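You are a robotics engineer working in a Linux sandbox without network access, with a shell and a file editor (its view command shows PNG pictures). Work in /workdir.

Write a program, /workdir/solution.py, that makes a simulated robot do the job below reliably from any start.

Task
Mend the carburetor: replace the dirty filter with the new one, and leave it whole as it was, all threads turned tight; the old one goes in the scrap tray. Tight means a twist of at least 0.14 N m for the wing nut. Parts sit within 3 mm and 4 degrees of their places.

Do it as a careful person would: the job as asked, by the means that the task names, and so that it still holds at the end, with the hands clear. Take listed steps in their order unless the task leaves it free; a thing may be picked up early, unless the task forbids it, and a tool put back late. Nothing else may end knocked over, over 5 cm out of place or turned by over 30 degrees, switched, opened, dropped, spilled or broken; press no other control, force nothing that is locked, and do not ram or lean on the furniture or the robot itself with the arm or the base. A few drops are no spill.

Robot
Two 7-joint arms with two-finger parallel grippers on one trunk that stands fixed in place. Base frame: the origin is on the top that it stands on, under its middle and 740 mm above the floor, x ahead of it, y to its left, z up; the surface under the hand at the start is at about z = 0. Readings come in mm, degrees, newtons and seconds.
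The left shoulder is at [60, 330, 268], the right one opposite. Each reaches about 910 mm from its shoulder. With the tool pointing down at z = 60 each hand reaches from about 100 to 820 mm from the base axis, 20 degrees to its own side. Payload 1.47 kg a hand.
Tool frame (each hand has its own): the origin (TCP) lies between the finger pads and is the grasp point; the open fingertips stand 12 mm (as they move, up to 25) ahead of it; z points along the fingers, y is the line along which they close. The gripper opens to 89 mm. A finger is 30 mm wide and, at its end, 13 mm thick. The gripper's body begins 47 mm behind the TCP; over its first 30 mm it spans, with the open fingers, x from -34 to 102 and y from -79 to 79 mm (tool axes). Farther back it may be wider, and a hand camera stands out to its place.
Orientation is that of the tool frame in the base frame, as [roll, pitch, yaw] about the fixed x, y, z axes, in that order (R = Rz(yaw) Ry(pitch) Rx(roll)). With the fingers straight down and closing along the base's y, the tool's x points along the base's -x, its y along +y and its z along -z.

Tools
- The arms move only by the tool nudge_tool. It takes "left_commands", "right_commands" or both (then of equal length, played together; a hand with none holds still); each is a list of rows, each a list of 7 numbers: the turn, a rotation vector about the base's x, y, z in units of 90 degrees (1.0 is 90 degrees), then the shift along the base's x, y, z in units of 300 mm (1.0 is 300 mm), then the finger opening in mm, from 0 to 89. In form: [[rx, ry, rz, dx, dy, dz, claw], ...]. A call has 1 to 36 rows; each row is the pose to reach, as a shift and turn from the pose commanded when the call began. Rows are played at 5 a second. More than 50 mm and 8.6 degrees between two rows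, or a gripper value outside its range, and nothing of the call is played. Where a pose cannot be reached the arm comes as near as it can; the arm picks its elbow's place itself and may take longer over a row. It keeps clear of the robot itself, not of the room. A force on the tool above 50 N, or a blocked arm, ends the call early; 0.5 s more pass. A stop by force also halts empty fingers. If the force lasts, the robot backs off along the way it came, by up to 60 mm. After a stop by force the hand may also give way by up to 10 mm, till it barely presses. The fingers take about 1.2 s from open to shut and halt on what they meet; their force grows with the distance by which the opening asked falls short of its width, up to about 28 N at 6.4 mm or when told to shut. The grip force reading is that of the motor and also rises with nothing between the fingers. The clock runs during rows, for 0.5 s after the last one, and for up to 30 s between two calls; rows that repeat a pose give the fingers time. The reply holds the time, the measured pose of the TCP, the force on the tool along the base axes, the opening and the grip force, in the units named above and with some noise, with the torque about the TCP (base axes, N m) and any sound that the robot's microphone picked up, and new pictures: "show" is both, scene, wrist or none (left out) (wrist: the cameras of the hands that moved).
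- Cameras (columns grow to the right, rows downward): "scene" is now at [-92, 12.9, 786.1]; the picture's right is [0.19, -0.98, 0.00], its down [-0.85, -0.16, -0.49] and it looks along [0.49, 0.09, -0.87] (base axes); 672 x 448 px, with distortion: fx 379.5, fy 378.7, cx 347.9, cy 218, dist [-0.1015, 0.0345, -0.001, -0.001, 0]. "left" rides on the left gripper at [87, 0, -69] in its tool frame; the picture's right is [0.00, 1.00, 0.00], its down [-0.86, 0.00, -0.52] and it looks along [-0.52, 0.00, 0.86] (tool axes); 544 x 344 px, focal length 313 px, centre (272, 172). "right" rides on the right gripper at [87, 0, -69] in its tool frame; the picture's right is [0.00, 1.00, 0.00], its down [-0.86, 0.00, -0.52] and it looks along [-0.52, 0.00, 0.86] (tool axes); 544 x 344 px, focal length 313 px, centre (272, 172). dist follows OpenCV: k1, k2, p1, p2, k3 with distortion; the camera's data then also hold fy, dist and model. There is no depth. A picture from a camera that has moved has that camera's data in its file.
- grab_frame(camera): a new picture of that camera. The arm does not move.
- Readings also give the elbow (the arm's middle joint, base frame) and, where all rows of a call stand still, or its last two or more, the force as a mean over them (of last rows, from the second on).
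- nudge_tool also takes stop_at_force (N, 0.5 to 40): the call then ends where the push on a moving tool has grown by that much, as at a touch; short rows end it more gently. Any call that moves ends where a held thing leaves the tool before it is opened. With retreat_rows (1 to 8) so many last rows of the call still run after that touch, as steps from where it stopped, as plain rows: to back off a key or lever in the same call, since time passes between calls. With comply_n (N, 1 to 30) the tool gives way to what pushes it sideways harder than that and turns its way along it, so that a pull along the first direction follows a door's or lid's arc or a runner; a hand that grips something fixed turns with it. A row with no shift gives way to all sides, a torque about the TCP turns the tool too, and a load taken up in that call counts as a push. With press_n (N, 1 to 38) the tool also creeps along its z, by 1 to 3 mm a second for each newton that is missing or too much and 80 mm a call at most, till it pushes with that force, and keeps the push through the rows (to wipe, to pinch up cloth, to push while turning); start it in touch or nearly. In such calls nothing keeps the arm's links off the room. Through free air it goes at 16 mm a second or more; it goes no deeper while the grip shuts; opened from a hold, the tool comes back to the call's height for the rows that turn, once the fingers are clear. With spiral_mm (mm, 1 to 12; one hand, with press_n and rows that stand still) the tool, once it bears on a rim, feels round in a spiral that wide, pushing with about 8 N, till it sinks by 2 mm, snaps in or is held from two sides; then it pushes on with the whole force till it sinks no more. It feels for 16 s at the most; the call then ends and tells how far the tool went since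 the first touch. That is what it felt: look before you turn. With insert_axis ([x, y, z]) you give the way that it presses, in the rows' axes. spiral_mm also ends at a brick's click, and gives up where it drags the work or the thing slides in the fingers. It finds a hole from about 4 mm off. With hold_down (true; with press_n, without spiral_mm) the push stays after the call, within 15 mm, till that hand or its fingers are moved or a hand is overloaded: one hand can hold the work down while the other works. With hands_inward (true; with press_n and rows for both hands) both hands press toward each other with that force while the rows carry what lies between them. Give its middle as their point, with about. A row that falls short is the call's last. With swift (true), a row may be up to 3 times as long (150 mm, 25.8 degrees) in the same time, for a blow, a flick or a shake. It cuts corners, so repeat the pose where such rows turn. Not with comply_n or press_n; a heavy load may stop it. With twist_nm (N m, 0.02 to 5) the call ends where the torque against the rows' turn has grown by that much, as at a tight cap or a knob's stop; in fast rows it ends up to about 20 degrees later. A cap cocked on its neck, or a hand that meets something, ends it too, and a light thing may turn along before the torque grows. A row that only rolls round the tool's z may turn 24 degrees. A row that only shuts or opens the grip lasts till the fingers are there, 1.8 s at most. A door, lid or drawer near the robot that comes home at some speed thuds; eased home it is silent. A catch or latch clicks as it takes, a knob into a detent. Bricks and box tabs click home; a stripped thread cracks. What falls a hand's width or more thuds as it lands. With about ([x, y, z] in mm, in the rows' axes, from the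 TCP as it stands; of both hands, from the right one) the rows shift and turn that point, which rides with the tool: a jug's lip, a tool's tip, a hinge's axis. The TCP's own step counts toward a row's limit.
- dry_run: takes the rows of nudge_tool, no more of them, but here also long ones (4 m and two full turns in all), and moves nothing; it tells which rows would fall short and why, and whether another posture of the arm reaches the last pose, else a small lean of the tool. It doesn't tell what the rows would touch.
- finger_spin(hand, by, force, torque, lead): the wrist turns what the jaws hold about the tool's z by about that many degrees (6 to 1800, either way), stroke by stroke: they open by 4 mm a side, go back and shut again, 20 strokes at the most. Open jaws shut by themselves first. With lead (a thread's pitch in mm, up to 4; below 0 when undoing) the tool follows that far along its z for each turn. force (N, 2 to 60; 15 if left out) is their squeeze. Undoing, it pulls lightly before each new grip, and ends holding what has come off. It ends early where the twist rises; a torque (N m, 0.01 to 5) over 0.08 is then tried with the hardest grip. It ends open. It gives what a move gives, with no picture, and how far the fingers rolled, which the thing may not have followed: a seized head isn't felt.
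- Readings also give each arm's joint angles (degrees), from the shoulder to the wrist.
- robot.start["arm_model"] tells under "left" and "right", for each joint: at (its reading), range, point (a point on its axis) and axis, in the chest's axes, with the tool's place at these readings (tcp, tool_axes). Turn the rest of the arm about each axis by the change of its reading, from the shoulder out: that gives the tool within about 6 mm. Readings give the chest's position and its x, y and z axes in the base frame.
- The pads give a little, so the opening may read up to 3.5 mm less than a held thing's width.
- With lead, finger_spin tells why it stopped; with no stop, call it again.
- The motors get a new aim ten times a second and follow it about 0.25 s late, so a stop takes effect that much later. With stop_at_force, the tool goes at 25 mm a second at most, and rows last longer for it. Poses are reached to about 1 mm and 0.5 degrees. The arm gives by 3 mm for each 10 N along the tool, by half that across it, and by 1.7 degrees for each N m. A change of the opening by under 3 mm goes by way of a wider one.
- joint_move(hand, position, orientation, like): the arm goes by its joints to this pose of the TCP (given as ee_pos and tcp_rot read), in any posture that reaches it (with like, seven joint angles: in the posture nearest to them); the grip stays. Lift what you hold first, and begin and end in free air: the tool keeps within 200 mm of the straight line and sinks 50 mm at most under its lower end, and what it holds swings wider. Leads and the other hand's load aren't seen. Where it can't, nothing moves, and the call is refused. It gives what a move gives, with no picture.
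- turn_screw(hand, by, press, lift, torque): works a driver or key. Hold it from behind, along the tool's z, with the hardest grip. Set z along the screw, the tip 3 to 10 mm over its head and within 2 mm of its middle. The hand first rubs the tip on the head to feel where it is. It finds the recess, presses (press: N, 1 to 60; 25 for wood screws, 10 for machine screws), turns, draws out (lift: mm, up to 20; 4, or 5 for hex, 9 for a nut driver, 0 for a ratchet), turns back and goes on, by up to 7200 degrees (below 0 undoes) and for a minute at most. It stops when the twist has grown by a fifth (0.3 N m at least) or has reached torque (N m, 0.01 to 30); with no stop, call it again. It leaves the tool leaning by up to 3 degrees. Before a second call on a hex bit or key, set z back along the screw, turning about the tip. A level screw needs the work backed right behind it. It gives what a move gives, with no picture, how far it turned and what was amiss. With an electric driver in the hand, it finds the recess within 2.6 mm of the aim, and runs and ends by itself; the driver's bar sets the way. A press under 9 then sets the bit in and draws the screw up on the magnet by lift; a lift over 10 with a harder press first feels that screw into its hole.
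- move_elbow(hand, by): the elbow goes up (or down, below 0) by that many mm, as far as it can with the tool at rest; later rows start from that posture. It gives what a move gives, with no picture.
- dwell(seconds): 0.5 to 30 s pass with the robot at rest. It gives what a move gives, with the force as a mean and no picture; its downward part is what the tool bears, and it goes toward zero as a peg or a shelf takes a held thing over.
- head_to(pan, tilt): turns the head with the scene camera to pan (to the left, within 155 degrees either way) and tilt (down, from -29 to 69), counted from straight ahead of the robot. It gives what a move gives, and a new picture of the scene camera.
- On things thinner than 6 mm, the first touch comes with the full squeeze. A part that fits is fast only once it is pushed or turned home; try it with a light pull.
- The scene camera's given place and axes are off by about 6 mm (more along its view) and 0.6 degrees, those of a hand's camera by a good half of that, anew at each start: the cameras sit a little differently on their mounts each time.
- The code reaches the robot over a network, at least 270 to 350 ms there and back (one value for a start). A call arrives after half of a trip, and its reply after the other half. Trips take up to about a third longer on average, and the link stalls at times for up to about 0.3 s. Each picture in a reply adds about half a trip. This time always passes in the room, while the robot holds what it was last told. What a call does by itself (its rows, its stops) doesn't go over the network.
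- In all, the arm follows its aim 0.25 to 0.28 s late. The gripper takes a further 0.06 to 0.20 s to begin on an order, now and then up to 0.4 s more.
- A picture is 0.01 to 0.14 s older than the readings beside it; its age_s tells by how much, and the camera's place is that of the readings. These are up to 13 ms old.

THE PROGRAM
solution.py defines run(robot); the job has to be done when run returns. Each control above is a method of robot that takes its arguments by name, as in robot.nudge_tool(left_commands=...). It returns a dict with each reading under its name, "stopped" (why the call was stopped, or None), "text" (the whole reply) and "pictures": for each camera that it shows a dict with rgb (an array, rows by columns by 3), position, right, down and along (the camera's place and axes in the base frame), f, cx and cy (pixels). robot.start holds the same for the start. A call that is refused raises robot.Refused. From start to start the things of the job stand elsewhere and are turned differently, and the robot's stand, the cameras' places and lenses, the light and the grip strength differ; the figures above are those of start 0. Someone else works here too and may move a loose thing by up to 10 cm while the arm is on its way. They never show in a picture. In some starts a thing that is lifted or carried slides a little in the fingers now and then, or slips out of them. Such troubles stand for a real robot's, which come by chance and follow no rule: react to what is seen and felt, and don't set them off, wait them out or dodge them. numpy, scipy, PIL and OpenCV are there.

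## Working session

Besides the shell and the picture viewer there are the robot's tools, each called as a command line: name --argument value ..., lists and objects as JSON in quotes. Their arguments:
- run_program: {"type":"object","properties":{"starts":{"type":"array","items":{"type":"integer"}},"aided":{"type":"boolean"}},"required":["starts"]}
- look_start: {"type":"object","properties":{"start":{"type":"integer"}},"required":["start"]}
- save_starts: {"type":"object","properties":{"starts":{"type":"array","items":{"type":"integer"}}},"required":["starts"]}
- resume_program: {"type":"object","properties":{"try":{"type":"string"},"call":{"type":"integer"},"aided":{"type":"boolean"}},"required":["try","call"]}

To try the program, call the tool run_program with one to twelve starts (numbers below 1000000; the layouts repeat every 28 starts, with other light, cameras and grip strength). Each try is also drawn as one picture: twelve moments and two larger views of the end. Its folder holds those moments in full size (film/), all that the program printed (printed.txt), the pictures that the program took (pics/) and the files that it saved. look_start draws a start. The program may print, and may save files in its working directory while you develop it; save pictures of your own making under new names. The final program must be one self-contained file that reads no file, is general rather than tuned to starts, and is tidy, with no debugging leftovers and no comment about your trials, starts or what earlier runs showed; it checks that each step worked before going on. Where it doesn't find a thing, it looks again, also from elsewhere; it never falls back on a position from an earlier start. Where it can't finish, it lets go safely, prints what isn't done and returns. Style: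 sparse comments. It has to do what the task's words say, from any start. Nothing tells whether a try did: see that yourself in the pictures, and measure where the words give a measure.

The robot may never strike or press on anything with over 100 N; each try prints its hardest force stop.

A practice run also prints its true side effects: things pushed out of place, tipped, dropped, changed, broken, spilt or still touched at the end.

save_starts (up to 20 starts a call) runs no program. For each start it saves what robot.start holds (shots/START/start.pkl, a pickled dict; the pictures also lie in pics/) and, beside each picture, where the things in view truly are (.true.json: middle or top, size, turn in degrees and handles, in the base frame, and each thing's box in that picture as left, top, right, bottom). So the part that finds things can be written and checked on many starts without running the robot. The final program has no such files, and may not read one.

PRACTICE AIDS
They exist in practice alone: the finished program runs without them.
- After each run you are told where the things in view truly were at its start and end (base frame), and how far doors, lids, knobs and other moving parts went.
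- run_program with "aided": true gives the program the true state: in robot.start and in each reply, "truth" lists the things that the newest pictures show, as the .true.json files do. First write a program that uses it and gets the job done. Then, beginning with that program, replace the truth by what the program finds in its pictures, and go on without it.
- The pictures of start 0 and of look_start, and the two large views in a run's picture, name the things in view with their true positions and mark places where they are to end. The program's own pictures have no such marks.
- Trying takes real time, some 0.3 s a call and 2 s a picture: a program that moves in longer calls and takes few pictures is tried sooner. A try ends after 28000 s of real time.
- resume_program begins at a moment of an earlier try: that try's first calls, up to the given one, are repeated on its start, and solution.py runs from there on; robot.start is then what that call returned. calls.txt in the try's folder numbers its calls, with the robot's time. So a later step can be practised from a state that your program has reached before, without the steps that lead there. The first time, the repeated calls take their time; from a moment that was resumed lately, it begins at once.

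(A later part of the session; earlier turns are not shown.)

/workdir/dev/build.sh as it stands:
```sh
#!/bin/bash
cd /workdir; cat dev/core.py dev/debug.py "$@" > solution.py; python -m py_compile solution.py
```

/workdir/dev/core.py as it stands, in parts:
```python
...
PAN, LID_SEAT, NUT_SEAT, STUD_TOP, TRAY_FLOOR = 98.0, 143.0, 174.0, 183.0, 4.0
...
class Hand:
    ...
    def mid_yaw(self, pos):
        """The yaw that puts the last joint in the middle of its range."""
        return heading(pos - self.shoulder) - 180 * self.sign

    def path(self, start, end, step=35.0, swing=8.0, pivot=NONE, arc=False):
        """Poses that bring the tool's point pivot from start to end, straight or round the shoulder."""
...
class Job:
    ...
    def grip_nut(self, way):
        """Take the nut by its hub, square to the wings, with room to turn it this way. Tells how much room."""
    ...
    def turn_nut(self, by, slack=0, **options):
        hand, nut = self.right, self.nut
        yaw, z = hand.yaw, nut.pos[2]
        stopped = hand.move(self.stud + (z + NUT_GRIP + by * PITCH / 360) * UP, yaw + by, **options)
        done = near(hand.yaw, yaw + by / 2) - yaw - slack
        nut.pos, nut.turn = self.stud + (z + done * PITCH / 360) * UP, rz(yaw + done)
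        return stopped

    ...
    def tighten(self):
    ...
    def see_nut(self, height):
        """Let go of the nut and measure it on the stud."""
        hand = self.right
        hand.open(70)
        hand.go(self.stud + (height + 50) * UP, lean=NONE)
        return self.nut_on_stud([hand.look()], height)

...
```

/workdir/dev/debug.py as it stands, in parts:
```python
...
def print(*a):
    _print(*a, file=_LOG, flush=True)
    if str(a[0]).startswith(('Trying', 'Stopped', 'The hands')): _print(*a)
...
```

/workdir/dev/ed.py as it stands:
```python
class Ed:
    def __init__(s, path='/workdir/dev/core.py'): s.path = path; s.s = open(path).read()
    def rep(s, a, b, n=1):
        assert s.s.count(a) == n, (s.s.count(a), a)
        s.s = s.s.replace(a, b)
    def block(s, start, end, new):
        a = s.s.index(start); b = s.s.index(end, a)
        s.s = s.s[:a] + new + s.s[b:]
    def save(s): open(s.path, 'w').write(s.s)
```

```bash
cd /workdir && for s in 61 62 57; do echo == $s; grep -B17 -A5 "^tighten" runs/028_start$s/log.txt | cut -c1-200; done
```

```text
== 61
  . r nudge 2  [300.0, 27.8, 199.7] a-92 l0 w 14.2 F [-1.5  0.1  0.2] Mz 0.03 j3 24 j7 -34 el 64 t 598.9
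  . r nudge 31 {'twist_nm': 0.15} [300.3, 31.4, 199.2] a-272 l0 w 14.2 F [-2.3  7.1 -0.1] Mz 0.05 j3 34 j7 145 el 62 t 605.9
  . r nudge 2  [300.2, 31.4, 199.2] a-272 l0 w 47.7 F [-0.3  0.2 -0. ] Mz -0.02 j3 34 j7 145 el 62 t 608.2
  . r nudge 10  [301.3, 27.8, 200.2] a-92 l0 w 47.7 F [ 0.4 -2.3  0. ] Mz -0.02 j3 24 j7 -34 el 64 t 611.1
  . r nudge 2  [300.0, 27.7, 199.6] a-92 l0 w 14.7 F [-1.5 -0.1  0.3] Mz 0.03 j3 24 j7 -34 el 64 t 613.1
  . r nudge 31 {'twist_nm': 0.15} [300.0, 31.3, 199.5] a-272 l0 w 14.7 F [-0.1 12.1 -0.1] Mz 0.02 j3 35 j7 145 el 57 t 620.2
  . r nudge 2  [300.0, 31.3, 199.5] a-272 l0 w 48.1 F [-0.1  0.1 -0.2] Mz 0.01 j3 35 j7 145 el 57 t 622.5
  . r nudge 10  [301.1, 28.1, 200.4] a-92 l0 w 48.1 F [ 0.9  0.3 -1.1] Mz -0.01 j3 25 j7 -34 el 65 t 625.4
  . r nudge 2  [299.9, 28.3, 200.0] a-92 l0 w 14.2 F [-1.6  0.1  0.3] Mz 0.01 j3 25 j7 -34 el 65 t 627.5
  . r nudge 31 {'twist_nm': 0.15} [300.1, 29.1, 199.7] a-272 l0 w 15.6 F [-1.4  4.9  0. ] Mz 0.05 j3 35 j7 144 el 62 t 635.3
  . r nudge 2  [300.1, 29.1, 199.7] a-272 l0 w 47.5 F [-0.1  0.3 -0. ] Mz 0.0 j3 35 j7 144 el 62 t 637.6
  . r nudge 10  [300.2, 28.0, 198.6] a-92 l0 w 47.5 F [-0.1 -0.1  0.7] Mz 0.03 j3 25 j7 -34 el 66 t 640.5
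  . r nudge 2  [299.8, 28.1, 199.3] a-92 l0 w 15.7 F [-1.  -0.   1.5] Mz 0.0 j3 25 j7 -34 el 64 t 642.5
  . r nudge 31 {'twist_nm': 0.15} [299.7, 27.7, 199.3] a-95 l0 w 15.7 F [-1.4 -0.1  0.7] Mz -0.04 j3 25 j7 -31 el 61 t 643.9
     >> stopped in row 2 (right hand): the torque grew by the amount asked; the commanded pose is now the measured one
  . r nudge 35 {'twist_nm': 0.3} [299.6, 28.2, 199.3] a-105 l0 w 15.7 F [-0.1 -0.1 -0.2] Mz 0.03 j3 26 j7 -21 el 64 t 648.6
     >> stopped in row 8 (right hand): the torque grew by the amount asked; the commanded pose is now the measured one
tighten True 
  . r nudge 2  [299.7, 28.2, 199.3] a-105 l0 w 70.5 F [-0. -0.  0.] Mz -0.01 j3 26 j7 -21 el 64 t 650.7
  . r nudge 2  [299.4, 28.5, 222.7] a-105 l0 w 70.5 F [0.  0.7 0.3] Mz 0.0 j3 26 j7 -21 el 54 t 651.9
  pic 43 right
nut_on_stud True wing nut [301.2  30.8 174.4] yaw 95 tilt 0.0 e0.61 c1.00 s1.00 TRUE [300.0, 30.0, 183.0] yaw 95.0 tilt 0 err [1.2 0.8 0.9]
  . r nudge 4  [299.9, 30.3, 320.1] a-105 l0 w 70.5 F [-0.1 -1.   0. ] Mz 0.0 j3 25 j7 -22 el 44 t 654.3
== 62
  . r nudge 2  [300.4, 127.1, 201.3] a-87 l0 w 14.3 F [-1.2 -0.9  0.5] Mz 0.02 j3 14 j7 -29 el 118 t 564.6
  . r nudge 32 {'twist_nm': 0.15} [299.9, 130.6, 201.6] a-267 l1 w 14.3 F [-2.4  8.3 -0.5] Mz 0.02 j3 -2 j7 149 el 108 t 572.1
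  . r nudge 2  [299.9, 130.7, 201.6] a-267 l1 w 48.0 F [-0.4  0.1 -0.1] Mz 0.0 j3 -2 j7 149 el 108 t 574.4
  . r nudge 10  [301.5, 127.0, 201.0] a-87 l0 w 48.0 F [ 0.2  0.1 -0.7] Mz -0.01 j3 15 j7 -29 el 118 t 577.2
  . r nudge 2  [300.1, 126.9, 200.7] a-87 l0 w 14.3 F [-1.5 -0.2  0.3] Mz -0.01 j3 15 j7 -29 el 118 t 579.3
  . r nudge 32 {'twist_nm': 0.15} [299.8, 131.4, 200.6] a-267 l0 w 14.3 F [1.2 9.2 0. ] Mz 0.04 j3 4 j7 150 el 112 t 586.5
  . r nudge 2  [299.8, 131.4, 200.5] a-267 l0 w 47.7 F [ 0.1 -0.  -0.2] Mz -0.01 j3 4 j7 150 el 112 t 588.8
  . r nudge 10  [301.0, 127.5, 200.5] a-87 l0 w 47.7 F [ 0.3 -0.7 -0.3] Mz 0.01 j3 20 j7 -28 el 119 t 591.7
  . r nudge 2  [300.3, 127.4, 200.2] a-87 l0 w 14.2 F [-1.5 -0.2 -0.1] Mz 0.03 j3 20 j7 -28 el 119 t 593.7
  . r nudge 32 {'twist_nm': 0.15} [300.0, 129.4, 200.1] a-267 l0 w 15.4 F [-0.2  7.1  0.3] Mz 0.15 j3 7 j7 150 el 114 t 601.8
  . r nudge 2  [300.0, 129.4, 200.1] a-267 l0 w 47.6 F [-0.2 -0.  -0.2] Mz 0.02 j3 7 j7 150 el 114 t 604.0
  . r nudge 10  [301.8, 126.6, 199.7] a-87 l0 w 47.6 F [-0.4 -0.2 -0.1] Mz -0.02 j3 23 j7 -28 el 123 t 606.9
  . r nudge 2  [300.4, 126.6, 199.4] a-87 l0 w 15.6 F [-1.8 -0.5 -0.1] Mz 0.04 j3 23 j7 -28 el 123 t 608.9
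  . r nudge 32 {'twist_nm': 0.15} [299.9, 126.8, 199.4] a-99 l0 w 15.6 F [-1.5 -1.   0.7] Mz -0.01 j3 22 j7 -16 el 123 t 610.5
     >> stopped in row 3 (right hand): the torque grew by the amount asked; the commanded pose is now the measured one
  . r nudge 35 {'twist_nm': 0.3} [299.9, 127.0, 199.4] a-102 l1 w 15.6 F [ 0.2  0.9 -0.1] Mz 0.16 j3 22 j7 -13 el 124 t 612.3
     >> stopped in row 3 (right hand): the torque grew by the amount asked; the commanded pose is now the measured one
tighten True 
  . r nudge 2  [300.0, 126.9, 199.4] a-101 l1 w 69.5 F [0.  0.  0.1] Mz -0.02 j3 22 j7 -14 el 124 t 614.3
  . r nudge 2  [301.0, 128.3, 223.4] a-102 l0 w 69.5 F [-0.1  0.8  0. ] Mz 0.04 j3 22 j7 -13 el 119 t 615.6
  pic 40 right
nut_on_stud True wing nut [300.4 129.1 173.4] yaw 99 tilt 0.0 e0.72 c1.00 s1.00 TRUE [300.0, 130.0, 183.0] yaw 99.0 tilt 0 err [ 0.4 -0.9 -0.1]
  . r nudge 4  [301.2, 128.4, 320.3] a-101 l0 w 69.5 F [ 0.5 -0.1  0.2] Mz -0.01 j3 23 j7 -14 el 113 t 617.9
== 57
  . r nudge 2  [300.4, 31.7, 202.2] a-94 l1 w 14.6 F [-2.  -0.3  0.3] Mz 0.02 j3 24 j7 -32 el 63 t 533.0
  . r nudge 31 {'twist_nm': 0.15} [300.0, 28.5, 201.4] a-274 l0 w 14.6 F [-4.4 -5.8  2.7] Mz 0.04 j3 33 j7 147 el 58 t 540.0
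  . r nudge 2  [300.0, 28.5, 201.3] a-274 l0 w 47.9 F [0.2 0.  0. ] Mz 0.0 j3 33 j7 147 el 58 t 542.4
  . r nudge 10  [301.5, 31.5, 202.0] a-94 l0 w 47.9 F [ 0.  -0.8  0. ] Mz 0.01 j3 24 j7 -32 el 68 t 545.2
  . r nudge 2  [300.1, 31.9, 201.6] a-94 l0 w 14.1 F [-1.6 -0.1 -0. ] Mz 0.0 j3 24 j7 -32 el 68 t 547.3
  . r nudge 31 {'twist_nm': 0.15} [300.1, 28.7, 200.8] a-274 l0 w 14.1 F [-4.6 -9.7  3.8] Mz 0.01 j3 34 j7 147 el 60 t 554.4
  . r nudge 2  [300.1, 28.6, 200.8] a-274 l1 w 48.0 F [ 0.3 -0.   0.3] Mz -0.01 j3 34 j7 148 el 60 t 556.6
  . r nudge 10  [301.4, 31.6, 200.5] a-94 l0 w 48.0 F [-0.1 -0.1  0.1] Mz -0.02 j3 25 j7 -32 el 68 t 559.5
  . r nudge 2  [300.1, 31.8, 200.5] a-94 l0 w 14.3 F [-1.5 -0.1  0.3] Mz 0.01 j3 25 j7 -32 el 68 t 561.5
  . r nudge 31 {'twist_nm': 0.15} [300.0, 28.3, 199.6] a-274 l0 w 14.3 F [-4.4 -9.2  0.7] Mz 0.01 j3 34 j7 147 el 59 t 568.6
  . r nudge 2  [300.0, 28.3, 199.5] a-274 l0 w 48.0 F [-0.2  0.2 -0.2] Mz 0.02 j3 34 j7 147 el 59 t 570.8
  . r nudge 10  [301.0, 31.4, 200.0] a-94 l0 w 48.0 F [0.6 0.3 0.4] Mz 0.0 j3 25 j7 -32 el 67 t 573.7
  . r nudge 2  [300.0, 31.6, 199.9] a-94 l0 w 14.5 F [-1.6  0.1  0.3] Mz 0.01 j3 25 j7 -32 el 67 t 575.7
  . r nudge 31 {'twist_nm': 0.15} [300.5, 31.4, 199.8] a-113 l0 w 14.5 F [-0.6  0.3  0. ] Mz -0.04 j3 26 j7 -13 el 67 t 577.6
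     >> stopped in row 4 (right hand): the torque grew by the amount asked; the commanded pose is now the measured one
  . r nudge 35 {'twist_nm': 0.3} [300.9, 30.6, 199.9] a-145 l0 w 15.6 F [-0.4  0.5  0.7] Mz 0.02 j3 27 j7 19 el 64 t 586.4
     >> stopped in row 24 (right hand): the torque grew by the amount asked; the commanded pose is now the measured one
tighten True 
  . r nudge 2  [301.0, 30.4, 199.6] a-145 l0 w 69.9 F [-0.1 -0.   0.1] Mz 0.01 j3 27 j7 19 el 64 t 588.5
  . r nudge 2  [300.6, 30.5, 223.3] a-145 l0 w 69.9 F [ 0.1  0.5 -0.3] Mz 0.0 j3 27 j7 18 el 57 t 589.8
  pic 38 right
nut_on_stud True wing nut [301.7  30.5 173.8] yaw 55 tilt 0.0 e0.71 c1.00 s1.00 TRUE [300.0, 30.0, 183.0] yaw -125.0 tilt 0 err [1.7 0.5 0.3]
  . r nudge 4  [300.4, 28.5, 321.2] a-145 l0 w 69.9 F [-0.2 -0.1  0.3] Mz 0.0 j3 26 j7 17 el 45 t 592.2
```

```bash
cd /workdir && tail -8 runs/028_start61/calls.txt | cut -c1-200; tail -8 runs/028_start57/calls.txt | cut -c1-120; cat > solution.py <<'EOF'
import numpy as np
def run(robot):
    def step(deg, claw=4.5):
        r = robot.nudge_tool(right_commands=[[0, 0, deg / 90, 0, 0, 0, claw]] * 4, show='wrist')
        t = [x for x in r.get('truth') or [] if x['name'] == 'wing nut']
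        m = np.mean([robot.dwell(seconds=0.5)['right_moment'][2] for _ in range(2)])
        print(deg, r['right_tcp_rot'][2], 'w', r['right_gripper_width'], 'Mz', r['right_moment'][2], round(m, 2), t and t[0]['yaw'], r['stopped'] or '')
        return m
    for _ in range(14):
        if abs(step(-3)) > 0.36: break
    for _ in range(16): step(6)
EOF
```

```text
287 642.5 s nudge_tool
288 643.9 s nudge_tool
289 648.6 s nudge_tool
290 650.7 s nudge_tool
291 651.9 s nudge_tool
292 652.3 s grab_frame
293 654.3 s nudge_tool
294 656.8 s joint_move
256 575.7 s nudge_tool
257 577.6 s nudge_tool
258 586.4 s nudge_tool
259 588.5 s nudge_tool
260 589.8 s nudge_tool
261 590.1 s grab_frame
262 592.2 s nudge_tool
263 595.5 s joint_move
```

resume_program --try "028_start61" --call 289 --aided true

```text
start 61: the program ran to its end; ended at 788 s after 90 calls; force stops 0; side effects: air nut on the floor; picture: runs/029_start61/film.png
truly, at the start (base frame, mm): new filter middle [282.0, -168.0, 25.0], turned 86.0 degrees; air cleaner top middle [300.0, 30.0, 159.0], turned 90.0 degrees; wing nut middle [300.0, 30.0, 184.0], turned 90.0 degrees; dirty filter middle [300.0, 30.0, 123.0], turned 90.0 degrees; air scrap top [280.0, 310.0, 4.0], turned 90.0 degrees; scrap tray middle [280.0, 310.0, 18.0], turned 90.0 degrees
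truly, at the end (base frame, mm): air cleaner top middle [450.0, -200.0, 16.0], turned 45.0 degrees; wing nut middle [624.0, 663.0, -730.0], turned -149.0 degrees; dirty filter middle [283.0, 313.0, 29.0], turned -96.0 degrees; air scrap top [280.0, 310.0, 4.0], turned 90.0 degrees; scrap tray middle [280.0, 310.0, 18.0], turned 90.0 degrees
-3 -144.5 w 5.3 Mz 0.01 0.0 -149.0 
-3 -147.7 w 5.3 Mz -0.01 -0.01 -149.0 
-3 -150.7 w 5.3 Mz 0.03 0.02 -149.0 
-3 -153.9 w 5.3 Mz -0.01 0.01 -149.0 
-3 -156.8 w 5.3 Mz 0.02 0.02 -149.0 
-3 -159.6 w 5.3 Mz 0.01 0.02 -149.0 
-3 -162.8 w 5.3 Mz 0.01 -0.02 -149.0 
-3 -165.1 w 5.3 Mz -0.01 -0.0 -149.0 
-3 -165.1 w 5.3 Mz -0.02 0.03 -149.0 
-3 -165.1 w 5.3 Mz 0.0 0.01 -149.0 
-3 -165.1 w 5.3 Mz -0.02 0.0 -149.0 
-3 -165.1 w 5.3 Mz -0.01 0.02 -149.0 
-3 -165.1 w 5.3 Mz -0.01 0.0 -149.0 
-3 -165.1 w 5.3 Mz 0.01 0.01 -149.0 
6 -159.4 w 5.3 Mz 0.0 -0.0 -149.0 
6 -153.1 w 5.3 Mz 0.04 -0.0 -149.0 
6 -147.4 w 5.3 Mz 0.02 -0.02 -149.0 
6 -141.3 w 5.3 Mz 0.01 -0.02 -149.0 
6 -135.2 w 5.3 Mz -0.01 0.02 -149.0 
6 -129.1 w 5.3 Mz 0.01 -0.01 -149.0 
6 -123.4 w 5.3 Mz 0.03 0.0 -149.0 
6 -117.2 w 5.3 Mz -0.03 0.02 -149.0 
6 -111.4 w 5.3 Mz -0.01 0.02 -149.0 
6 -105.3 w 5.3 Mz -0.02 0.01 -149.0 
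6 -99.2 w 5.3 Mz -0.03 -0.01 -149.0 
6 -93.3 w 5.3 Mz 0.01 -0.0 -149.0 
6 -87.1 w 5.3 Mz -0.01 -0.01 -149.0 
6 -81.4 w 5.3 Mz 0.0 0.0 -149.0 
6 -75.2 w 5.3 Mz 0.01 0.02 -149.0 
6 -69.3 w 5.3 Mz 0.02 0.02 -149.0
```

resume_program --try "028_start57" --call 258 --aided true

```text
start 57: the program ran to its end; ended at 690 s after 75 calls; force stops 0; side effects: air nut is still touched; picture: runs/030_start57/film.png
truly, at the start (base frame, mm): new filter middle [249.0, -228.0, 25.0], turned -10.0 degrees; air cleaner top middle [300.0, 30.0, 159.0], turned 90.0 degrees; wing nut middle [300.0, 30.0, 184.0], turned 90.0 degrees; dirty filter middle [300.0, 30.0, 123.0], turned 90.0 degrees; air scrap top [280.0, 310.0, 4.0], turned 90.0 degrees; scrap tray middle [280.0, 310.0, 18.0], turned 90.0 degrees
truly, at the end (base frame, mm): new filter middle [300.0, 30.0, 123.0], turned -10.0 degrees; air cleaner top middle [300.0, 30.0, 159.0], turned 93.0 degrees; wing nut middle [300.0, 30.0, 184.0], turned -96.0 degrees; dirty filter middle [278.0, 309.0, 29.0], turned 91.0 degrees; air scrap top [280.0, 310.0, 4.0], turned 90.0 degrees; scrap tray middle [280.0, 310.0, 18.0], turned 90.0 degrees
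-3 33.8 w 15.6 Mz 0.13 0.15 -125.0 
-3 30.8 w 16.1 Mz 0.19 0.2 -128.0 
-3 27.7 w 15.8 Mz 0.3 0.22 -130.0 
-3 24.8 w 15.9 Mz 0.31 0.23 -133.0 
-3 22.0 w 15.8 Mz 0.35 0.22 -136.0 
-3 18.8 w 15.8 Mz 0.4 0.28 -139.0 
-3 15.9 w 15.8 Mz 0.42 0.34 -141.0 
-3 13.0 w 15.8 Mz 0.51 0.32 -144.0 
-3 10.2 w 16.2 Mz 0.63 0.43 -147.0 
6 15.0 w 15.5 Mz -0.03 0.04 -148.0 
6 21.2 w 15.0 Mz 0.06 0.11 -148.0 
6 27.4 w 14.6 Mz 0.14 0.12 -148.0 
6 32.9 w 14.2 Mz -0.06 -0.02 -148.0 
6 38.8 w 14.9 Mz -0.11 -0.11 -148.0 
6 45.1 w 15.4 Mz -0.02 -0.02 -147.0 
6 51.2 w 15.7 Mz -0.04 -0.03 -147.0 
6 56.5 w 16.1 Mz -0.37 -0.28 -146.0 
6 62.7 w 16.1 Mz -0.3 -0.17 -139.0 
6 68.9 w 16.1 Mz -0.19 -0.14 -133.0 
6 74.9 w 16.0 Mz -0.15 -0.06 -127.0 
6 80.8 w 15.6 Mz -0.11 -0.08 -121.0 
6 87.1 w 15.6 Mz -0.05 -0.02 -114.0 
6 93.1 w 15.6 Mz -0.04 -0.06 -108.0 
6 99.3 w 15.6 Mz -0.07 -0.05 -102.0 
6 104.9 w 15.6 Mz -0.01 -0.02 -96.0
```

```bash
cd /workdir && python - <<'EOF'
import sys; sys.path.insert(0, '/workdir/dev')
from ed import Ed
e = Ed()
e.rep("""PITCH = 1.25
""", """PITCH, TIGHT = 1.25, 0.33       # mm a turn, N m
""")
e.rep("""        if self.held:
            self.held.pos, self.held.turn""", """        self.torque = reply[self.side + '_moment'][2]
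        if self.held:
            self.held.pos, self.held.turn""")
e.block("    def tighten(self):", "    def see_nut(", '''    def tighten(self):
        """Run the nut down until the twist rises, then go on in small steps until it bears the full torque."""
        hand = self.right
        for _ in range(30):
            near_seat = self.nut.pos[2] < NUT_SEAT + 1.3
            if not self.turn_nut(-min(self.grip_nut(-1), 180), swing=6 if near_seat else 15, twist_nm=0.15):
                continue
            if hand.yaw - hand.mid_yaw(self.stud) < -95:
                self.grip_nut(-1)
            for _ in range(22):
                self.turn_nut(-3)
                if hand.torque > TIGHT:
                    return True
        return False

''')
e.save()
EOF
bash dev/build.sh; grep -n -A12 "missed the lid" runs/028_start58/log.txt | cut -c1-200 | head -30;  grep -n -B14 "missed the lid" runs/028_start58/log.txt | cut -c1-200; for s in 61 77; do grep -B5 -A12 "^Trying" runs/028_start$s/log.txt | cut -c1-220; done
```

```text
249:Trying again: missed the lid.
250-  . r nudge 2  [409.7, -69.5, 39.8] a-44 l0 w 56.6 F [-0.1  0.1  0.2] Mz -0.04 j3 -14 j7 -104 el 144 t 356.5
251-  . r nudge 8  [413.6, -68.6, 255.9] a-44 l0 w 56.6 F [0.3 0.7 0. ] Mz 0.04 j3 -13 j7 -98 el 77 t 359.0
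252-recover  
253-  . r nudge 3  [366.5, -26.3, 258.9] a-45 l0 w 80.0 F [-1.1  0.  -0.3] Mz 0.03 j3 -8 j7 -90 el 68 t 360.5
254-  pic 30 right
255-  search lid [440.9   0.9   0. ] t0 e0.92 c1.00 s1.00 sc0.46 | [464.1  50.6   0. ] t0 e0.15 c0.69 s1.00 sc0.08 | [406.6  45.7   0. ] t0 e0.18 c0.68 s0.81 sc0.07 0.1s
256-  . r nudge 4  [396.8, 44.9, 259.1] a-45 l0 w 80.0 F [-0.8  0.7  1.1] Mz -0.01 j3 -6 j7 -88 el 113 t 363.0
257-  pic 31 right
258-  search lid [441.2   0.8   0. ] t0 e0.95 c1.00 s1.00 sc0.46 | [439.7 -49.    0. ] t0 e0.20 c0.56 s1.00 sc0.09 | [473.3  51.    0. ] t0 e0.18 c0.69 s1.00 sc0.09 0.1s
259-settle True lid [441.2   0.8   0. ] yaw 1 tilt 0.0 e0.95 c1.00 s1.00 TRUE [442.0, 0.0, 16.0] yaw 89.0 tilt 0 err [-0.8  0.8 -0.5]
260-find  lid [441.2   0.8   0. ] yaw 1 tilt 0.0 e0.95 c1.00 s1.00 TRUE [442.0, 0.0, 16.0] yaw 89.0 tilt 0 err [-0.8  0.8 -0.5]
261-  . r nudge 7  [441.2, 0.9, 262.2] a-89 l0 w 75.5 F [0.8 0.1 0.7] Mz -0.04 j3 -10 j7 -50 el 118 t 366.0
235-find  new filter [299.1 131.2  98. ] yaw -0 tilt 0.3 e1.00 c1.00 s0.77 TRUE [300.0, 131.0, 123.0] yaw 35.0 tilt 0 err [-1.   0.2  0. ]
236-  . r nudge 6  [366.2, -26.0, 260.2] a-45 l0 w 80.1 F [-0.6  0.1  0.8] Mz 0.02 j3 -7 j7 -90 el 68 t 343.6
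237-  pic 28 right
238-  search lid [410.2 -69.7   0. ] t0 e0.95 c1.00 s1.00 sc0.47 | [410.2 -69.7   0. ] t0 e0.95 c1.00 s1.00 sc0.47 | [449.9 -28.7   0. ] t0 e0.16 c0.61 s1.00 sc0.07 0.2s
239-settle True lid [410.2 -69.7   0. ] yaw 1 tilt 0.0 e0.96 c1.00 s1.00 TRUE [411.0, -70.0, 16.0] yaw 91.0 tilt 0 err [-0.8  0.3 -0.5]
240-find  lid [410.2 -69.7   0. ] yaw 1 tilt 0.0 e0.96 c1.00 s1.00 TRUE [411.0, -70.0, 16.0] yaw 91.0 tilt 0 err [-0.8  0.3 -0.5]
241-  . r nudge 3  [408.3, -69.9, 259.1] a-44 l0 w 74.6 F [-0.8 -0.4 -1.1] Mz -0.01 j3 -11 j7 -98 el 72 t 346.3
242-  . r nudge 6  [407.6, -69.6, 94.9] a-44 l0 w 74.6 F [0.6 0.3 0.6] Mz 0.01 j3 -10 j7 -100 el 120 t 348.3
243-   pred 0 el 121 vs 120 dq [ 2  0 -2  0  0  0  0]
244-  pic 29 right
245-track 0.7 lid [409.7 -70.2   0. ] yaw 1 tilt 0.0 e0.96 c1.00 s0.97 TRUE [411.0, -70.0, 16.0] yaw 91.0 tilt 0 err [-1.3 -0.2 -0.5]
246-  . r nudge 2  [408.8, -70.6, 80.6] a-44 l0 w 74.6 F [-1.   0.1  0.1] Mz 0.04 j3 -10 j7 -101 el 125 t 350.1
247-  . r nudge 10 {'stop_at_force': 6} [409.7, -69.4, 39.9] a-44 l0 w 74.6 F [ 0.   0.5 -0.5] Mz 0.0 j3 -14 j7 -104 el 144 t 352.9
248-  . r nudge 2  [409.7, -69.5, 39.8] a-44 l0 w 34.6 F [ 0.  -0.1  0.2] Mz 0.01 j3 -14 j7 -104 el 144 t 354.8
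249:Trying again: missed the lid.
  . l nudge 2  [241.1, 64.3, 182.6] a60 l0 w 51.9 F [-0.3 -0.2  0.2] Mz -0.04 j3 7 j7 -67 el 2 t 263.1
  . l nudge 9 {'stop_at_force': 6} [240.3, 64.0, 144.7] a60 l0 w 51.9 F [-0.6 -0.3  0.1] Mz -0.04 j3 7 j7 -67 el 13 t 265.8
  . l nudge 2  [240.2, 64.1, 144.5] a60 l0 w 22.4 F [-0.  -0.  -0.1] Mz -0.02 j3 7 j7 -67 el 13 t 267.9
  . l nudge 4  [240.3, 64.4, 159.7] a60 l0 w 22.4 F [ 0.2 -0.1 -1.4] Mz 0.01 j3 7 j7 -67 el 5 t 269.5
  . l nudge 4  [240.2, 63.9, 261.0] a60 l1 w 11.4 F [-0.1  0.1 -0.3] Mz 0.0 j3 6 j7 -67 el -16 t 274.1
Trying again: the dirty filter slipped out.
  . l nudge 2  [240.1, 63.8, 260.8] a60 l1 w 47.8 F [-0.  -0.1 -0.1] Mz 0.01 j3 6 j7 -67 el -15 t 276.0
recover  dirty filter [300.8  29.1 215.2] yaw 0 tilt 0.8 e0.85 c1.00 s0.55 TRUE [266.0, 45.0, 129.0] yaw 89.0 tilt 0 err [ 34.5 -15.8 111.2]
  . l nudge 4  [310.9, 48.8, 258.0] a60 l0 w 80.0 F [-0.2 -0.5  0.4] Mz 0.0 j3 2 j7 -72 el 29 t 277.8
  pic 20 left
  search dirty filter [266.7  46.3 102.4] t2 e0.83 c1.00 s0.75 sc0.28 | [265.9  68.8  37.7] t2 e0.63 c0.88 s0.90 sc0.23 | [269.2  49.1  98. ] t0 e0.57 c1.00 s0.80 sc0.20 2.8s
settle True dirty filter [266.8  46.1 102.7] yaw 0 tilt 1.7 e0.83 c1.00 s0.75 TRUE [266.0, 45.0, 129.0] yaw 89.0 tilt 0 err [ 1.4  0.8 -1.3]
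find  dirty filter [266.8  46.1 102.7] yaw 0 tilt 1.7 e0.83 c1.00 s0.75 TRUE [266.0, 45.0, 129.0] yaw 89.0 tilt 0 err [ 1.4  0.8 -1.3]
  . l nudge 5  [202.1, 62.5, 260.6] a75 l2 w 52.0 F [0.1 0.4 0.2] Mz 0.0 j3 11 j7 -50 el -28 t 282.7
  . l nudge 3  [201.0, 63.0, 205.3] a75 l2 w 52.0 F [0.  1.2 0.5] Mz -0.01 j3 12 j7 -50 el -19 t 284.1
   pred 0 el -21 vs -19 dq [ 0  0  0  0  0 -1  0]
  pic 21 left
track 1.2 dirty filter [265.6  45.8 102.7] yaw 0 tilt 1.7 e0.63 c1.00 s0.57 TRUE [266.0, 45.0, 129.0] yaw 89.0 tilt 0 err [ 0.3  0.4 -1.3]
--
  . r nudge 10 {'stop_at_force': 6} [351.6, -185.9, 45.5] a-105 l0 w 52.2 F [ 0.2  0.5 -0.8] Mz 0.03 j3 -10 j7 -48 el 86 t 341.5
  . r nudge 2  [351.6, -186.0, 45.5] a-105 l0 w 22.7 F [-0.1  0.2  0.3] Mz 0.04 j3 -10 j7 -48 el 86 t 343.6
  . r nudge 4  [351.3, -186.4, 61.1] a-105 l0 w 22.7 F [-0.5  0.3 -1.8] Mz -0.01 j3 -10 j7 -47 el 73 t 345.2
  . r nudge 7  [351.5, -186.3, 262.6] a-105 l0 w 10.8 F [ 0.3 -0.1 -0.2] Mz -0.02 j3 -9 j7 -44 el -19 t 348.0
     >> stopped in row 7 (right hand): the held thing left the tool; the commanded pose is now the measured one
Trying again: the new filter slipped out.
  . r nudge 2  [351.5, -186.3, 262.4] a-105 l0 w 47.5 F [-0.2 -0.1  0.1] Mz -0.03 j3 -9 j7 -44 el -18 t 349.9
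recover  new filter [ 284.6 -168.4  217. ] yaw -0 tilt 0.1 e0.99 c1.00 s0.62 TRUE [287.0, -167.0, 25.0] yaw 85.0 tilt 0 err [ -2.4  -1.5 217. ]
  . r nudge 4  [299.2, -110.7, 262.8] a-105 l0 w 79.8 F [-0.5  0.  -0.3] Mz 0.02 j3 1 j7 -33 el -16 t 351.7
  pic 27 right
  search new filter [ 288.  -167.8    0. ] t0 e1.00 c1.00 s1.00 sc0.40 | [ 288.  -167.8    0. ] t0 e1.00 c1.00 s1.00 sc0.40 | [ 288.  -167.8    0. ] t0 e1.00 c1.00 s1.00 sc0.40 0.1s
settle True new filter [ 288.  -167.8    0. ] yaw -0 tilt 0.0 e1.00 c1.00 s1.00 TRUE [287.0, -167.0, 25.0] yaw 85.0 tilt 0 err [ 1.  -0.8  0. ]
find  new filter [ 288.  -167.8    0. ] yaw -0 tilt 0.0 e1.00 c1.00 s1.00 TRUE [287.0, -167.0, 25.0] yaw 85.0 tilt 0 err [ 1.  -0.8  0. ]
  . r nudge 4  [355.5, -187.2, 259.2] a-105 l0 w 51.6 F [ 0.6 -0.1  0.1] Mz 0.0 j3 -9 j7 -45 el -15 t 354.7
  . r nudge 6  [354.5, -187.4, 102.1] a-105 l0 w 51.6 F [ 0.8 -0.1 -0.4] Mz -0.01 j3 -10 j7 -46 el 42 t 356.8
   pred 1 el 45 vs 42 dq [ 1  1 -1  0  0  0  1]
  pic 28 right
track 0.7 new filter [ 288.1 -167.2    0. ] yaw -0 tilt 0.0 e0.98 c1.00 s0.60 TRUE [287.0, -167.0, 25.0] yaw 85.0 tilt 0 err [ 1.1 -0.2  0. ]
  . r nudge 9 {'stop_at_force': 6} [432.1, -148.2, 39.4] a-91 l0 w 74.9 F [-0.4 -0.3 -0.4] Mz 0.02 j3 -8 j7 -65 el 151 t 354.9
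  . r nudge 2  [432.1, -148.3, 39.5] a-91 l0 w 43.1 F [-0.1  0.   0.5] Mz -0.08 j3 -8 j7 -65 el 149 t 357.0
  . r nudge 4  [431.2, -149.8, 54.4] a-91 l0 w 43.1 F [-0.2  0.8 -2.5] Mz -0.02 j3 -9 j7 -65 el 138 t 358.7
  . r nudge 7  [430.8, -148.8, 260.3] a-91 l0 w 34.8 F [ 0.   0.1 -0.2] Mz -0.05 j3 -12 j7 -61 el 58 t 361.4
     >> stopped in row 7 (right hand): the held thing left the tool; the commanded pose is now the measured one
Trying again: the lid slipped out.
  . r nudge 2  [430.8, -148.7, 260.2] a-91 l0 w 56.6 F [0.2 0.1 0.1] Mz -0.03 j3 -12 j7 -61 el 60 t 363.1
recover  lid [ 430.8 -150.   220.8] yaw -1 tilt 0.0 e0.98 c1.00 s1.00 TRUE [438.0, -149.0, 16.0] yaw 95.0 tilt 0 err [ -7.2  -1.  220.3]
  . r nudge 3  [430.6, -89.0, 260.0] a-90 l0 w 79.6 F [-0.1  0.1 -0.1] Mz -0.01 j3 -8 j7 -56 el 80 t 364.7
  pic 29 right
  search lid [ 437.4 -148.6    0. ] t0 e0.96 c1.00 s1.00 sc0.48 | [ 437.4 -148.6    0. ] t0 e0.96 c1.00 s1.00 sc0.48 | [454.4 -49.6 143. ] t0 e0.22 c0.67 s0.81 sc0.08 0.3s
settle True lid [ 437.4 -148.6    0. ] yaw -1 tilt 0.0 e0.96 c1.00 s1.00 TRUE [438.0, -149.0, 16.0] yaw 95.0 tilt 0 err [-0.6  0.4 -0.5]
find  lid [ 437.4 -148.6    0. ] yaw -1 tilt 0.0 e0.96 c1.00 s1.00 TRUE [438.0, -149.0, 16.0] yaw 95.0 tilt 0 err [-0.6  0.4 -0.5]
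  . r nudge 3  [437.5, -149.2, 257.9] a-91 l0 w 74.5 F [-0.5  0.1  0.1] Mz -0.03 j3 -12 j7 -62 el 62 t 366.9
  . r nudge 6  [437.4, -149.2, 95.5] a-91 l0 w 74.5 F [ 0.   0.3 -0.2] Mz -0.01 j3 -11 j7 -64 el 115 t 369.0
   pred 0 el 118 vs 115 dq [ 2  0 -2  0  0  0  0]
  pic 30 right
track 0.9 lid [ 437.1 -149.4    0. ] yaw -1 tilt 0.0 e0.96 c1.00 s1.00 TRUE [438.0, -149.0, 16.0] yaw 95.0 tilt 0 err [-0.9 -0.4 -0.5]
--
  . r nudge 10 {'stop_at_force': 6} [437.1, -149.5, 40.0] a-91 l0 w 74.5 F [ 0.4 -0.5  0.5] Mz 0.01 j3 -10 j7 -66 el 149 t 373.8
  . r nudge 2  [436.9, -149.6, 40.0] a-91 l0 w 44.8 F [-0.1 -0.1  0.4] Mz 0.03 j3 -10 j7 -66 el 149 t 375.9
  . r nudge 4  [437.5, -148.8, 55.0] a-91 l0 w 44.8 F [ 0.1 -0.1 -2.2] Mz -0.01 j3 -10 j7 -65 el 142 t 377.6
  . r nudge 7  [436.1, -149.5, 261.9] a-91 l1 w 34.7 F [-0.1 -0.6 -0.7] Mz -0.03 j3 -9 j7 -62 el 57 t 380.2
     >> stopped in row 7 (right hand): the held thing left the tool; the commanded pose is now the measured one
Trying again: the lid slipped out.
  . r nudge 2  [436.2, -149.5, 261.6] a-91 l1 w 57.0 F [-0.1 -0.1 -0.1] Mz 0.01 j3 -9 j7 -62 el 57 t 381.9
recover  lid [ 436.6 -148.9  221.9] yaw -1 tilt 0.9 e0.96 c1.00 s1.00 TRUE [438.0, -149.0, 16.0] yaw 90.0 tilt 0 err [ -1.6  -0.  221.4]
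  . r nudge 3  [437.1, -88.3, 259.3] a-90 l0 w 79.7 F [ 0.3  0.3 -0.3] Mz 0.0 j3 -5 j7 -57 el 82 t 383.4
  pic 31 right
  search lid [ 437.9 -148.6    0. ] t0 e0.96 c1.00 s1.00 sc0.48 | [ 437.9 -148.6    0. ] t0 e0.96 c1.00 s1.00 sc0.48 | [456.8 -48.5 143. ] t0 e0.22 c0.72 s0.81 sc0.08 0.1s
settle True lid [ 437.9 -148.6    0. ] yaw -1 tilt 0.0 e0.97 c1.00 s1.00 TRUE [438.0, -149.0, 16.0] yaw 90.0 tilt 0 err [-0.1  0.4 -0.5]
find  lid [ 437.9 -148.6    0. ] yaw -1 tilt 0.0 e0.97 c1.00 s1.00 TRUE [438.0, -149.0, 16.0] yaw 90.0 tilt 0 err [-0.1  0.4 -0.5]
  . r nudge 3  [437.3, -148.0, 259.1] a-91 l0 w 75.2 F [ 0.4 -0.2  0. ] Mz -0.01 j3 -8 j7 -62 el 62 t 385.7
  . r nudge 6  [438.2, -147.9, 93.5] a-91 l0 w 75.2 F [ 0.7 -0.5  0.4] Mz 0.02 j3 -8 j7 -64 el 120 t 387.8
   pred 0 el 119 vs 120 dq [ 1  0 -1  0  0  0  0]
  pic 32 right
track 1.0 lid [ 437.4 -149.5    0. ] yaw -1 tilt 0.0 e0.96 c1.00 s1.00 TRUE [438.0, -149.0, 16.0] yaw 90.0 tilt 0 err [-0.6 -0.5 -0.5]
```

run_program --starts '[66,67,68,69,70,71,72,73,74,75,76,78]' --aided true

```text
start 66: the program ran to its end; ended at 674 s after 314 calls; force stops 0; side effects: none; picture: runs/031_start66/film.png
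truly, at the start (base frame, mm): new filter middle [351.0, -177.0, 25.0], turned 148.0 degrees; air cleaner top middle [300.0, 30.0, 159.0], turned 90.0 degrees; wing nut middle [300.0, 30.0, 184.0], turned 90.0 degrees; dirty filter middle [300.0, 30.0, 123.0], turned 90.0 degrees; air scrap top [280.0, 310.0, 4.0], turned 90.0 degrees
truly, at the end (base frame, mm): new filter middle [300.0, 30.0, 123.0], turned 148.0 degrees; air cleaner top middle [301.0, 30.0, 158.0], turned 82.0 degrees; wing nut middle [300.0, 30.0, 183.0], turned -152.0 degrees; dirty filter middle [279.0, 307.0, 29.0], turned -5.0 degrees; air scrap top [280.0, 310.0, 4.0], turned 90.0 degrees
Trying again: the lid slipped out.
Trying again: the wing nut is no longer there.
Trying again: the wing nut slipped out.

start 67: the program ran to its end; ended at 606 s after 277 calls; force stops 0; side effects: none; picture: runs/031_start67/film.png
truly, at the start (base frame, mm): new filter middle [307.0, -162.0, 25.0], turned 150.0 degrees; air cleaner top middle [300.0, 80.0, 159.0], turned 90.0 degrees; wing nut middle [300.0, 80.0, 184.0], turned 90.0 degrees; dirty filter middle [300.0, 80.0, 123.0], turned 90.0 degrees; air scrap top [280.0, 360.0, 4.0], turned 90.0 degrees; scrap tray middle [280.0, 360.0, 18.0], turned 90.0 degrees
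truly, at the end (base frame, mm): new filter middle [300.0, 79.0, 123.0], turned 150.0 degrees; air cleaner top middle [301.0, 80.0, 158.0], turned 89.0 degrees; wing nut middle [300.0, 80.0, 183.0], turned -126.0 degrees; dirty filter middle [280.0, 361.0, 29.0], turned -150.0 degrees; air scrap top [280.0, 360.0, 4.0], turned 90.0 degrees; scrap tray middle [280.0, 360.0, 18.0], turned 90.0 degrees

start 68: the program ran to its end; ended at 579 s after 265 calls; force stops 0; side effects: none; picture: runs/031_start68/film.png
truly, at the start (base frame, mm): new filter middle [323.0, -172.0, 25.0], turned -104.0 degrees; air cleaner top middle [300.0, 30.0, 159.0], turned 90.0 degrees; wing nut middle [300.0, 30.0, 184.0], turned 90.0 degrees; dirty filter middle [300.0, 30.0, 123.0], turned 90.0 degrees; air scrap top [280.0, 310.0, 4.0], turned 90.0 degrees; scrap tray middle [280.0, 310.0, 18.0], turned 90.0 degrees
truly, at the end (base frame, mm): new filter middle [300.0, 30.0, 123.0], turned -105.0 degrees; air cleaner top middle [300.0, 30.0, 158.0], turned 89.0 degrees; wing nut middle [300.0, 30.0, 183.0], turned 27.0 degrees; dirty filter middle [279.0, 309.0, 29.0], turned -2.0 degrees; air scrap top [280.0, 310.0, 4.0], turned 90.0 degrees

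start 69: the program ran to its end; ended at 597 s after 274 calls; force stops 0; side effects: none; picture: runs/031_start69/film.png
truly, at the start (base frame, mm): new filter middle [329.0, -165.0, 25.0], turned -77.0 degrees; air cleaner top middle [300.0, 30.0, 159.0], turned 90.0 degrees; wing nut middle [300.0, 30.0, 184.0], turned 90.0 degrees; dirty filter middle [300.0, 30.0, 123.0], turned 90.0 degrees; air scrap top [280.0, 310.0, 4.0], turned 90.0 degrees; scrap tray middle [280.0, 310.0, 18.0], turned 90.0 degrees
truly, at the end (base frame, mm): new filter middle [300.0, 30.0, 123.0], turned -78.0 degrees; air cleaner top middle [300.0, 31.0, 158.0], turned 89.0 degrees; wing nut middle [300.0, 30.0, 183.0], turned -133.0 degrees; dirty filter middle [280.0, 309.0, 29.0], turned -3.0 degrees; air scrap top [280.0, 310.0, 4.0], turned 90.0 degrees

start 70: the program ran to its end; ended at 631 s after 292 calls; force stops 0; side effects: none; picture: runs/031_start70/film.png
truly, at the start (base frame, mm): new filter middle [238.0, -242.0, 25.0], turned 151.0 degrees; air cleaner top middle [300.0, 30.0, 159.0], turned 90.0 degrees; wing nut middle [300.0, 30.0, 184.0], turned 90.0 degrees; dirty filter middle [300.0, 30.0, 123.0], turned 90.0 degrees; air scrap top [280.0, 310.0, 4.0], turned 90.0 degrees
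truly, at the end (base frame, mm): new filter middle [301.0, 30.0, 123.0], turned 151.0 degrees; air cleaner top middle [301.0, 30.0, 158.0], turned 89.0 degrees; wing nut middle [300.0, 30.0, 183.0], turned 143.0 degrees; dirty filter middle [280.0, 310.0, 29.0], turned 90.0 degrees; air scrap top [280.0, 310.0, 4.0], turned 90.0 degrees
Trying again: missed the wing nut.

start 71: the program ran to its end; ended at 614 s after 277 calls; force stops 0; side effects: none; picture: runs/031_start71/film.png
truly, at the start (base frame, mm): new filter middle [309.0, -193.0, 25.0], turned -65.0 degrees; air cleaner top middle [300.0, 30.0, 159.0], turned 90.0 degrees; wing nut middle [300.0, 30.0, 184.0], turned 90.0 degrees; dirty filter middle [300.0, 30.0, 123.0], turned 90.0 degrees; air scrap top [280.0, 310.0, 4.0], turned 90.0 degrees; scrap tray middle [280.0, 310.0, 18.0], turned 90.0 degrees
truly, at the end (base frame, mm): new filter middle [300.0, 31.0, 123.0], turned -66.0 degrees; air cleaner top middle [300.0, 31.0, 158.0], turned 89.0 degrees; wing nut middle [300.0, 30.0, 183.0], turned -140.0 degrees; dirty filter middle [278.0, 307.0, 29.0], turned -2.0 degrees; air scrap top [280.0, 310.0, 4.0], turned 90.0 degrees

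start 72: the program ran to its end; ended at 611 s after 278 calls; force stops 0; side effects: none; picture: runs/031_start72/film.png
truly, at the start (base frame, mm): new filter middle [368.0, -196.0, 25.0], turned -109.0 degrees; air cleaner top middle [300.0, 30.0, 159.0], turned 90.0 degrees; wing nut middle [300.0, 30.0, 184.0], turned 90.0 degrees; dirty filter middle [300.0, 30.0, 123.0], turned 90.0 degrees; air scrap top [280.0, 310.0, 4.0], turned 90.0 degrees; scrap tray middle [280.0, 310.0, 18.0], turned 90.0 degrees
truly, at the end (base frame, mm): new filter middle [300.0, 29.0, 123.0], turned -110.0 degrees; air cleaner top middle [301.0, 30.0, 158.0], turned 89.0 degrees; wing nut middle [300.0, 30.0, 183.0], turned -147.0 degrees; dirty filter middle [281.0, 309.0, 29.0], turned -3.0 degrees; air scrap top [280.0, 310.0, 4.0], turned 90.0 degrees

start 73: the program ran to its end; ended at 650 s after 314 calls; force stops 0; side effects: none; picture: runs/031_start73/film.png
truly, at the start (base frame, mm): new filter middle [354.0, -144.0, 25.0], turned 41.0 degrees; air cleaner top middle [300.0, 30.0, 159.0], turned 90.0 degrees; wing nut middle [300.0, 30.0, 184.0], turned 90.0 degrees; dirty filter middle [300.0, 30.0, 123.0], turned 90.0 degrees; air scrap top [280.0, 310.0, 4.0], turned 90.0 degrees; scrap tray middle [280.0, 310.0, 18.0], turned 90.0 degrees
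truly, at the end (base frame, mm): new filter middle [300.0, 30.0, 123.0], turned 42.0 degrees; air cleaner top middle [300.0, 31.0, 158.0], turned 80.0 degrees; wing nut middle [300.0, 30.0, 183.0], turned -148.0 degrees; dirty filter middle [279.0, 309.0, 29.0], turned -1.0 degrees; air scrap top [280.0, 310.0, 4.0], turned 90.0 degrees

start 74: the program ran to its end; ended at 596 s after 268 calls; force stops 0; side effects: none; picture: runs/031_start74/film.png
truly, at the start (base frame, mm): new filter middle [325.0, -187.0, 25.0], turned 55.0 degrees; air cleaner top middle [300.0, 80.0, 159.0], turned 90.0 degrees; wing nut middle [300.0, 80.0, 184.0], turned 90.0 degrees; dirty filter middle [300.0, 80.0, 123.0], turned 90.0 degrees; air scrap top [280.0, 360.0, 4.0], turned 90.0 degrees; scrap tray middle [280.0, 360.0, 18.0], turned 90.0 degrees
truly, at the end (base frame, mm): new filter middle [300.0, 80.0, 123.0], turned 54.0 degrees; air cleaner top middle [300.0, 80.0, 158.0], turned 85.0 degrees; wing nut middle [300.0, 80.0, 183.0], turned 52.0 degrees; dirty filter middle [277.0, 359.0, 29.0], turned 65.0 degrees; air scrap top [280.0, 360.0, 4.0], turned 90.0 degrees; scrap tray middle [280.0, 360.0, 18.0], turned 90.0 degrees

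start 75: the program ran to its end; ended at 701 s after 330 calls; force stops 0; side effects: none; picture: runs/031_start75/film.png
truly, at the start (base frame, mm): new filter middle [333.0, -272.0, 25.0], turned -30.0 degrees; air cleaner top middle [300.0, 30.0, 159.0], turned 90.0 degrees; wing nut middle [300.0, 30.0, 184.0], turned 90.0 degrees; dirty filter middle [300.0, 30.0, 123.0], turned 90.0 degrees; air scrap top [280.0, 310.0, 4.0], turned 90.0 degrees; scrap tray middle [280.0, 310.0, 18.0], turned 90.0 degrees
truly, at the end (base frame, mm): new filter middle [300.0, 29.0, 123.0], turned -31.0 degrees; air cleaner top middle [301.0, 30.0, 158.0], turned 89.0 degrees; wing nut middle [300.0, 30.0, 183.0], turned 39.0 degrees; dirty filter middle [280.0, 308.0, 29.0], turned 91.0 degrees; air scrap top [280.0, 310.0, 4.0], turned 90.0 degrees
Trying again: the wing nut slipped out.

start 76: the program ran to its end; ended at 570 s after 267 calls; force stops 0; side effects: none; picture: runs/031_start76/film.png
truly, at the start (base frame, mm): new filter middle [209.0, -193.0, 25.0], turned -90.0 degrees; air cleaner top middle [300.0, 30.0, 159.0], turned 90.0 degrees; wing nut middle [300.0, 30.0, 184.0], turned 90.0 degrees; dirty filter middle [300.0, 30.0, 123.0], turned 90.0 degrees; air scrap top [280.0, 310.0, 4.0], turned 90.0 degrees; scrap tray middle [280.0, 310.0, 18.0], turned 90.0 degrees
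truly, at the end (base frame, mm): new filter middle [301.0, 30.0, 123.0], turned -90.0 degrees; air cleaner top middle [300.0, 30.0, 158.0], turned 90.0 degrees; wing nut middle [300.0, 30.0, 183.0], turned -11.0 degrees; dirty filter middle [279.0, 309.0, 29.0], turned -1.0 degrees; air scrap top [280.0, 310.0, 4.0], turned 90.0 degrees

start 78: the program ran to its end; ended at 623 s after 278 calls; force stops 0; side effects: none; picture: runs/031_start78/film.png
truly, at the start (base frame, mm): new filter middle [167.0, -151.0, 25.0], turned 141.0 degrees; air cleaner top middle [300.0, 130.0, 159.0], turned 90.0 degrees; wing nut middle [300.0, 130.0, 184.0], turned 90.0 degrees; dirty filter middle [300.0, 130.0, 123.0], turned 90.0 degrees; scrap tray middle [280.0, 410.0, 18.0], turned 90.0 degrees
truly, at the end (base frame, mm): new filter middle [301.0, 130.0, 123.0], turned 142.0 degrees; air cleaner top middle [301.0, 130.0, 158.0], turned 90.0 degrees; wing nut middle [300.0, 130.0, 183.0], turned -141.0 degrees; dirty filter middle [279.0, 411.0, 29.0], turned -161.0 degrees; air scrap top [280.0, 410.0, 4.0], turned 90.0 degrees; scrap tray middle [280.0, 410.0, 18.0], turned 90.0 degrees
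```

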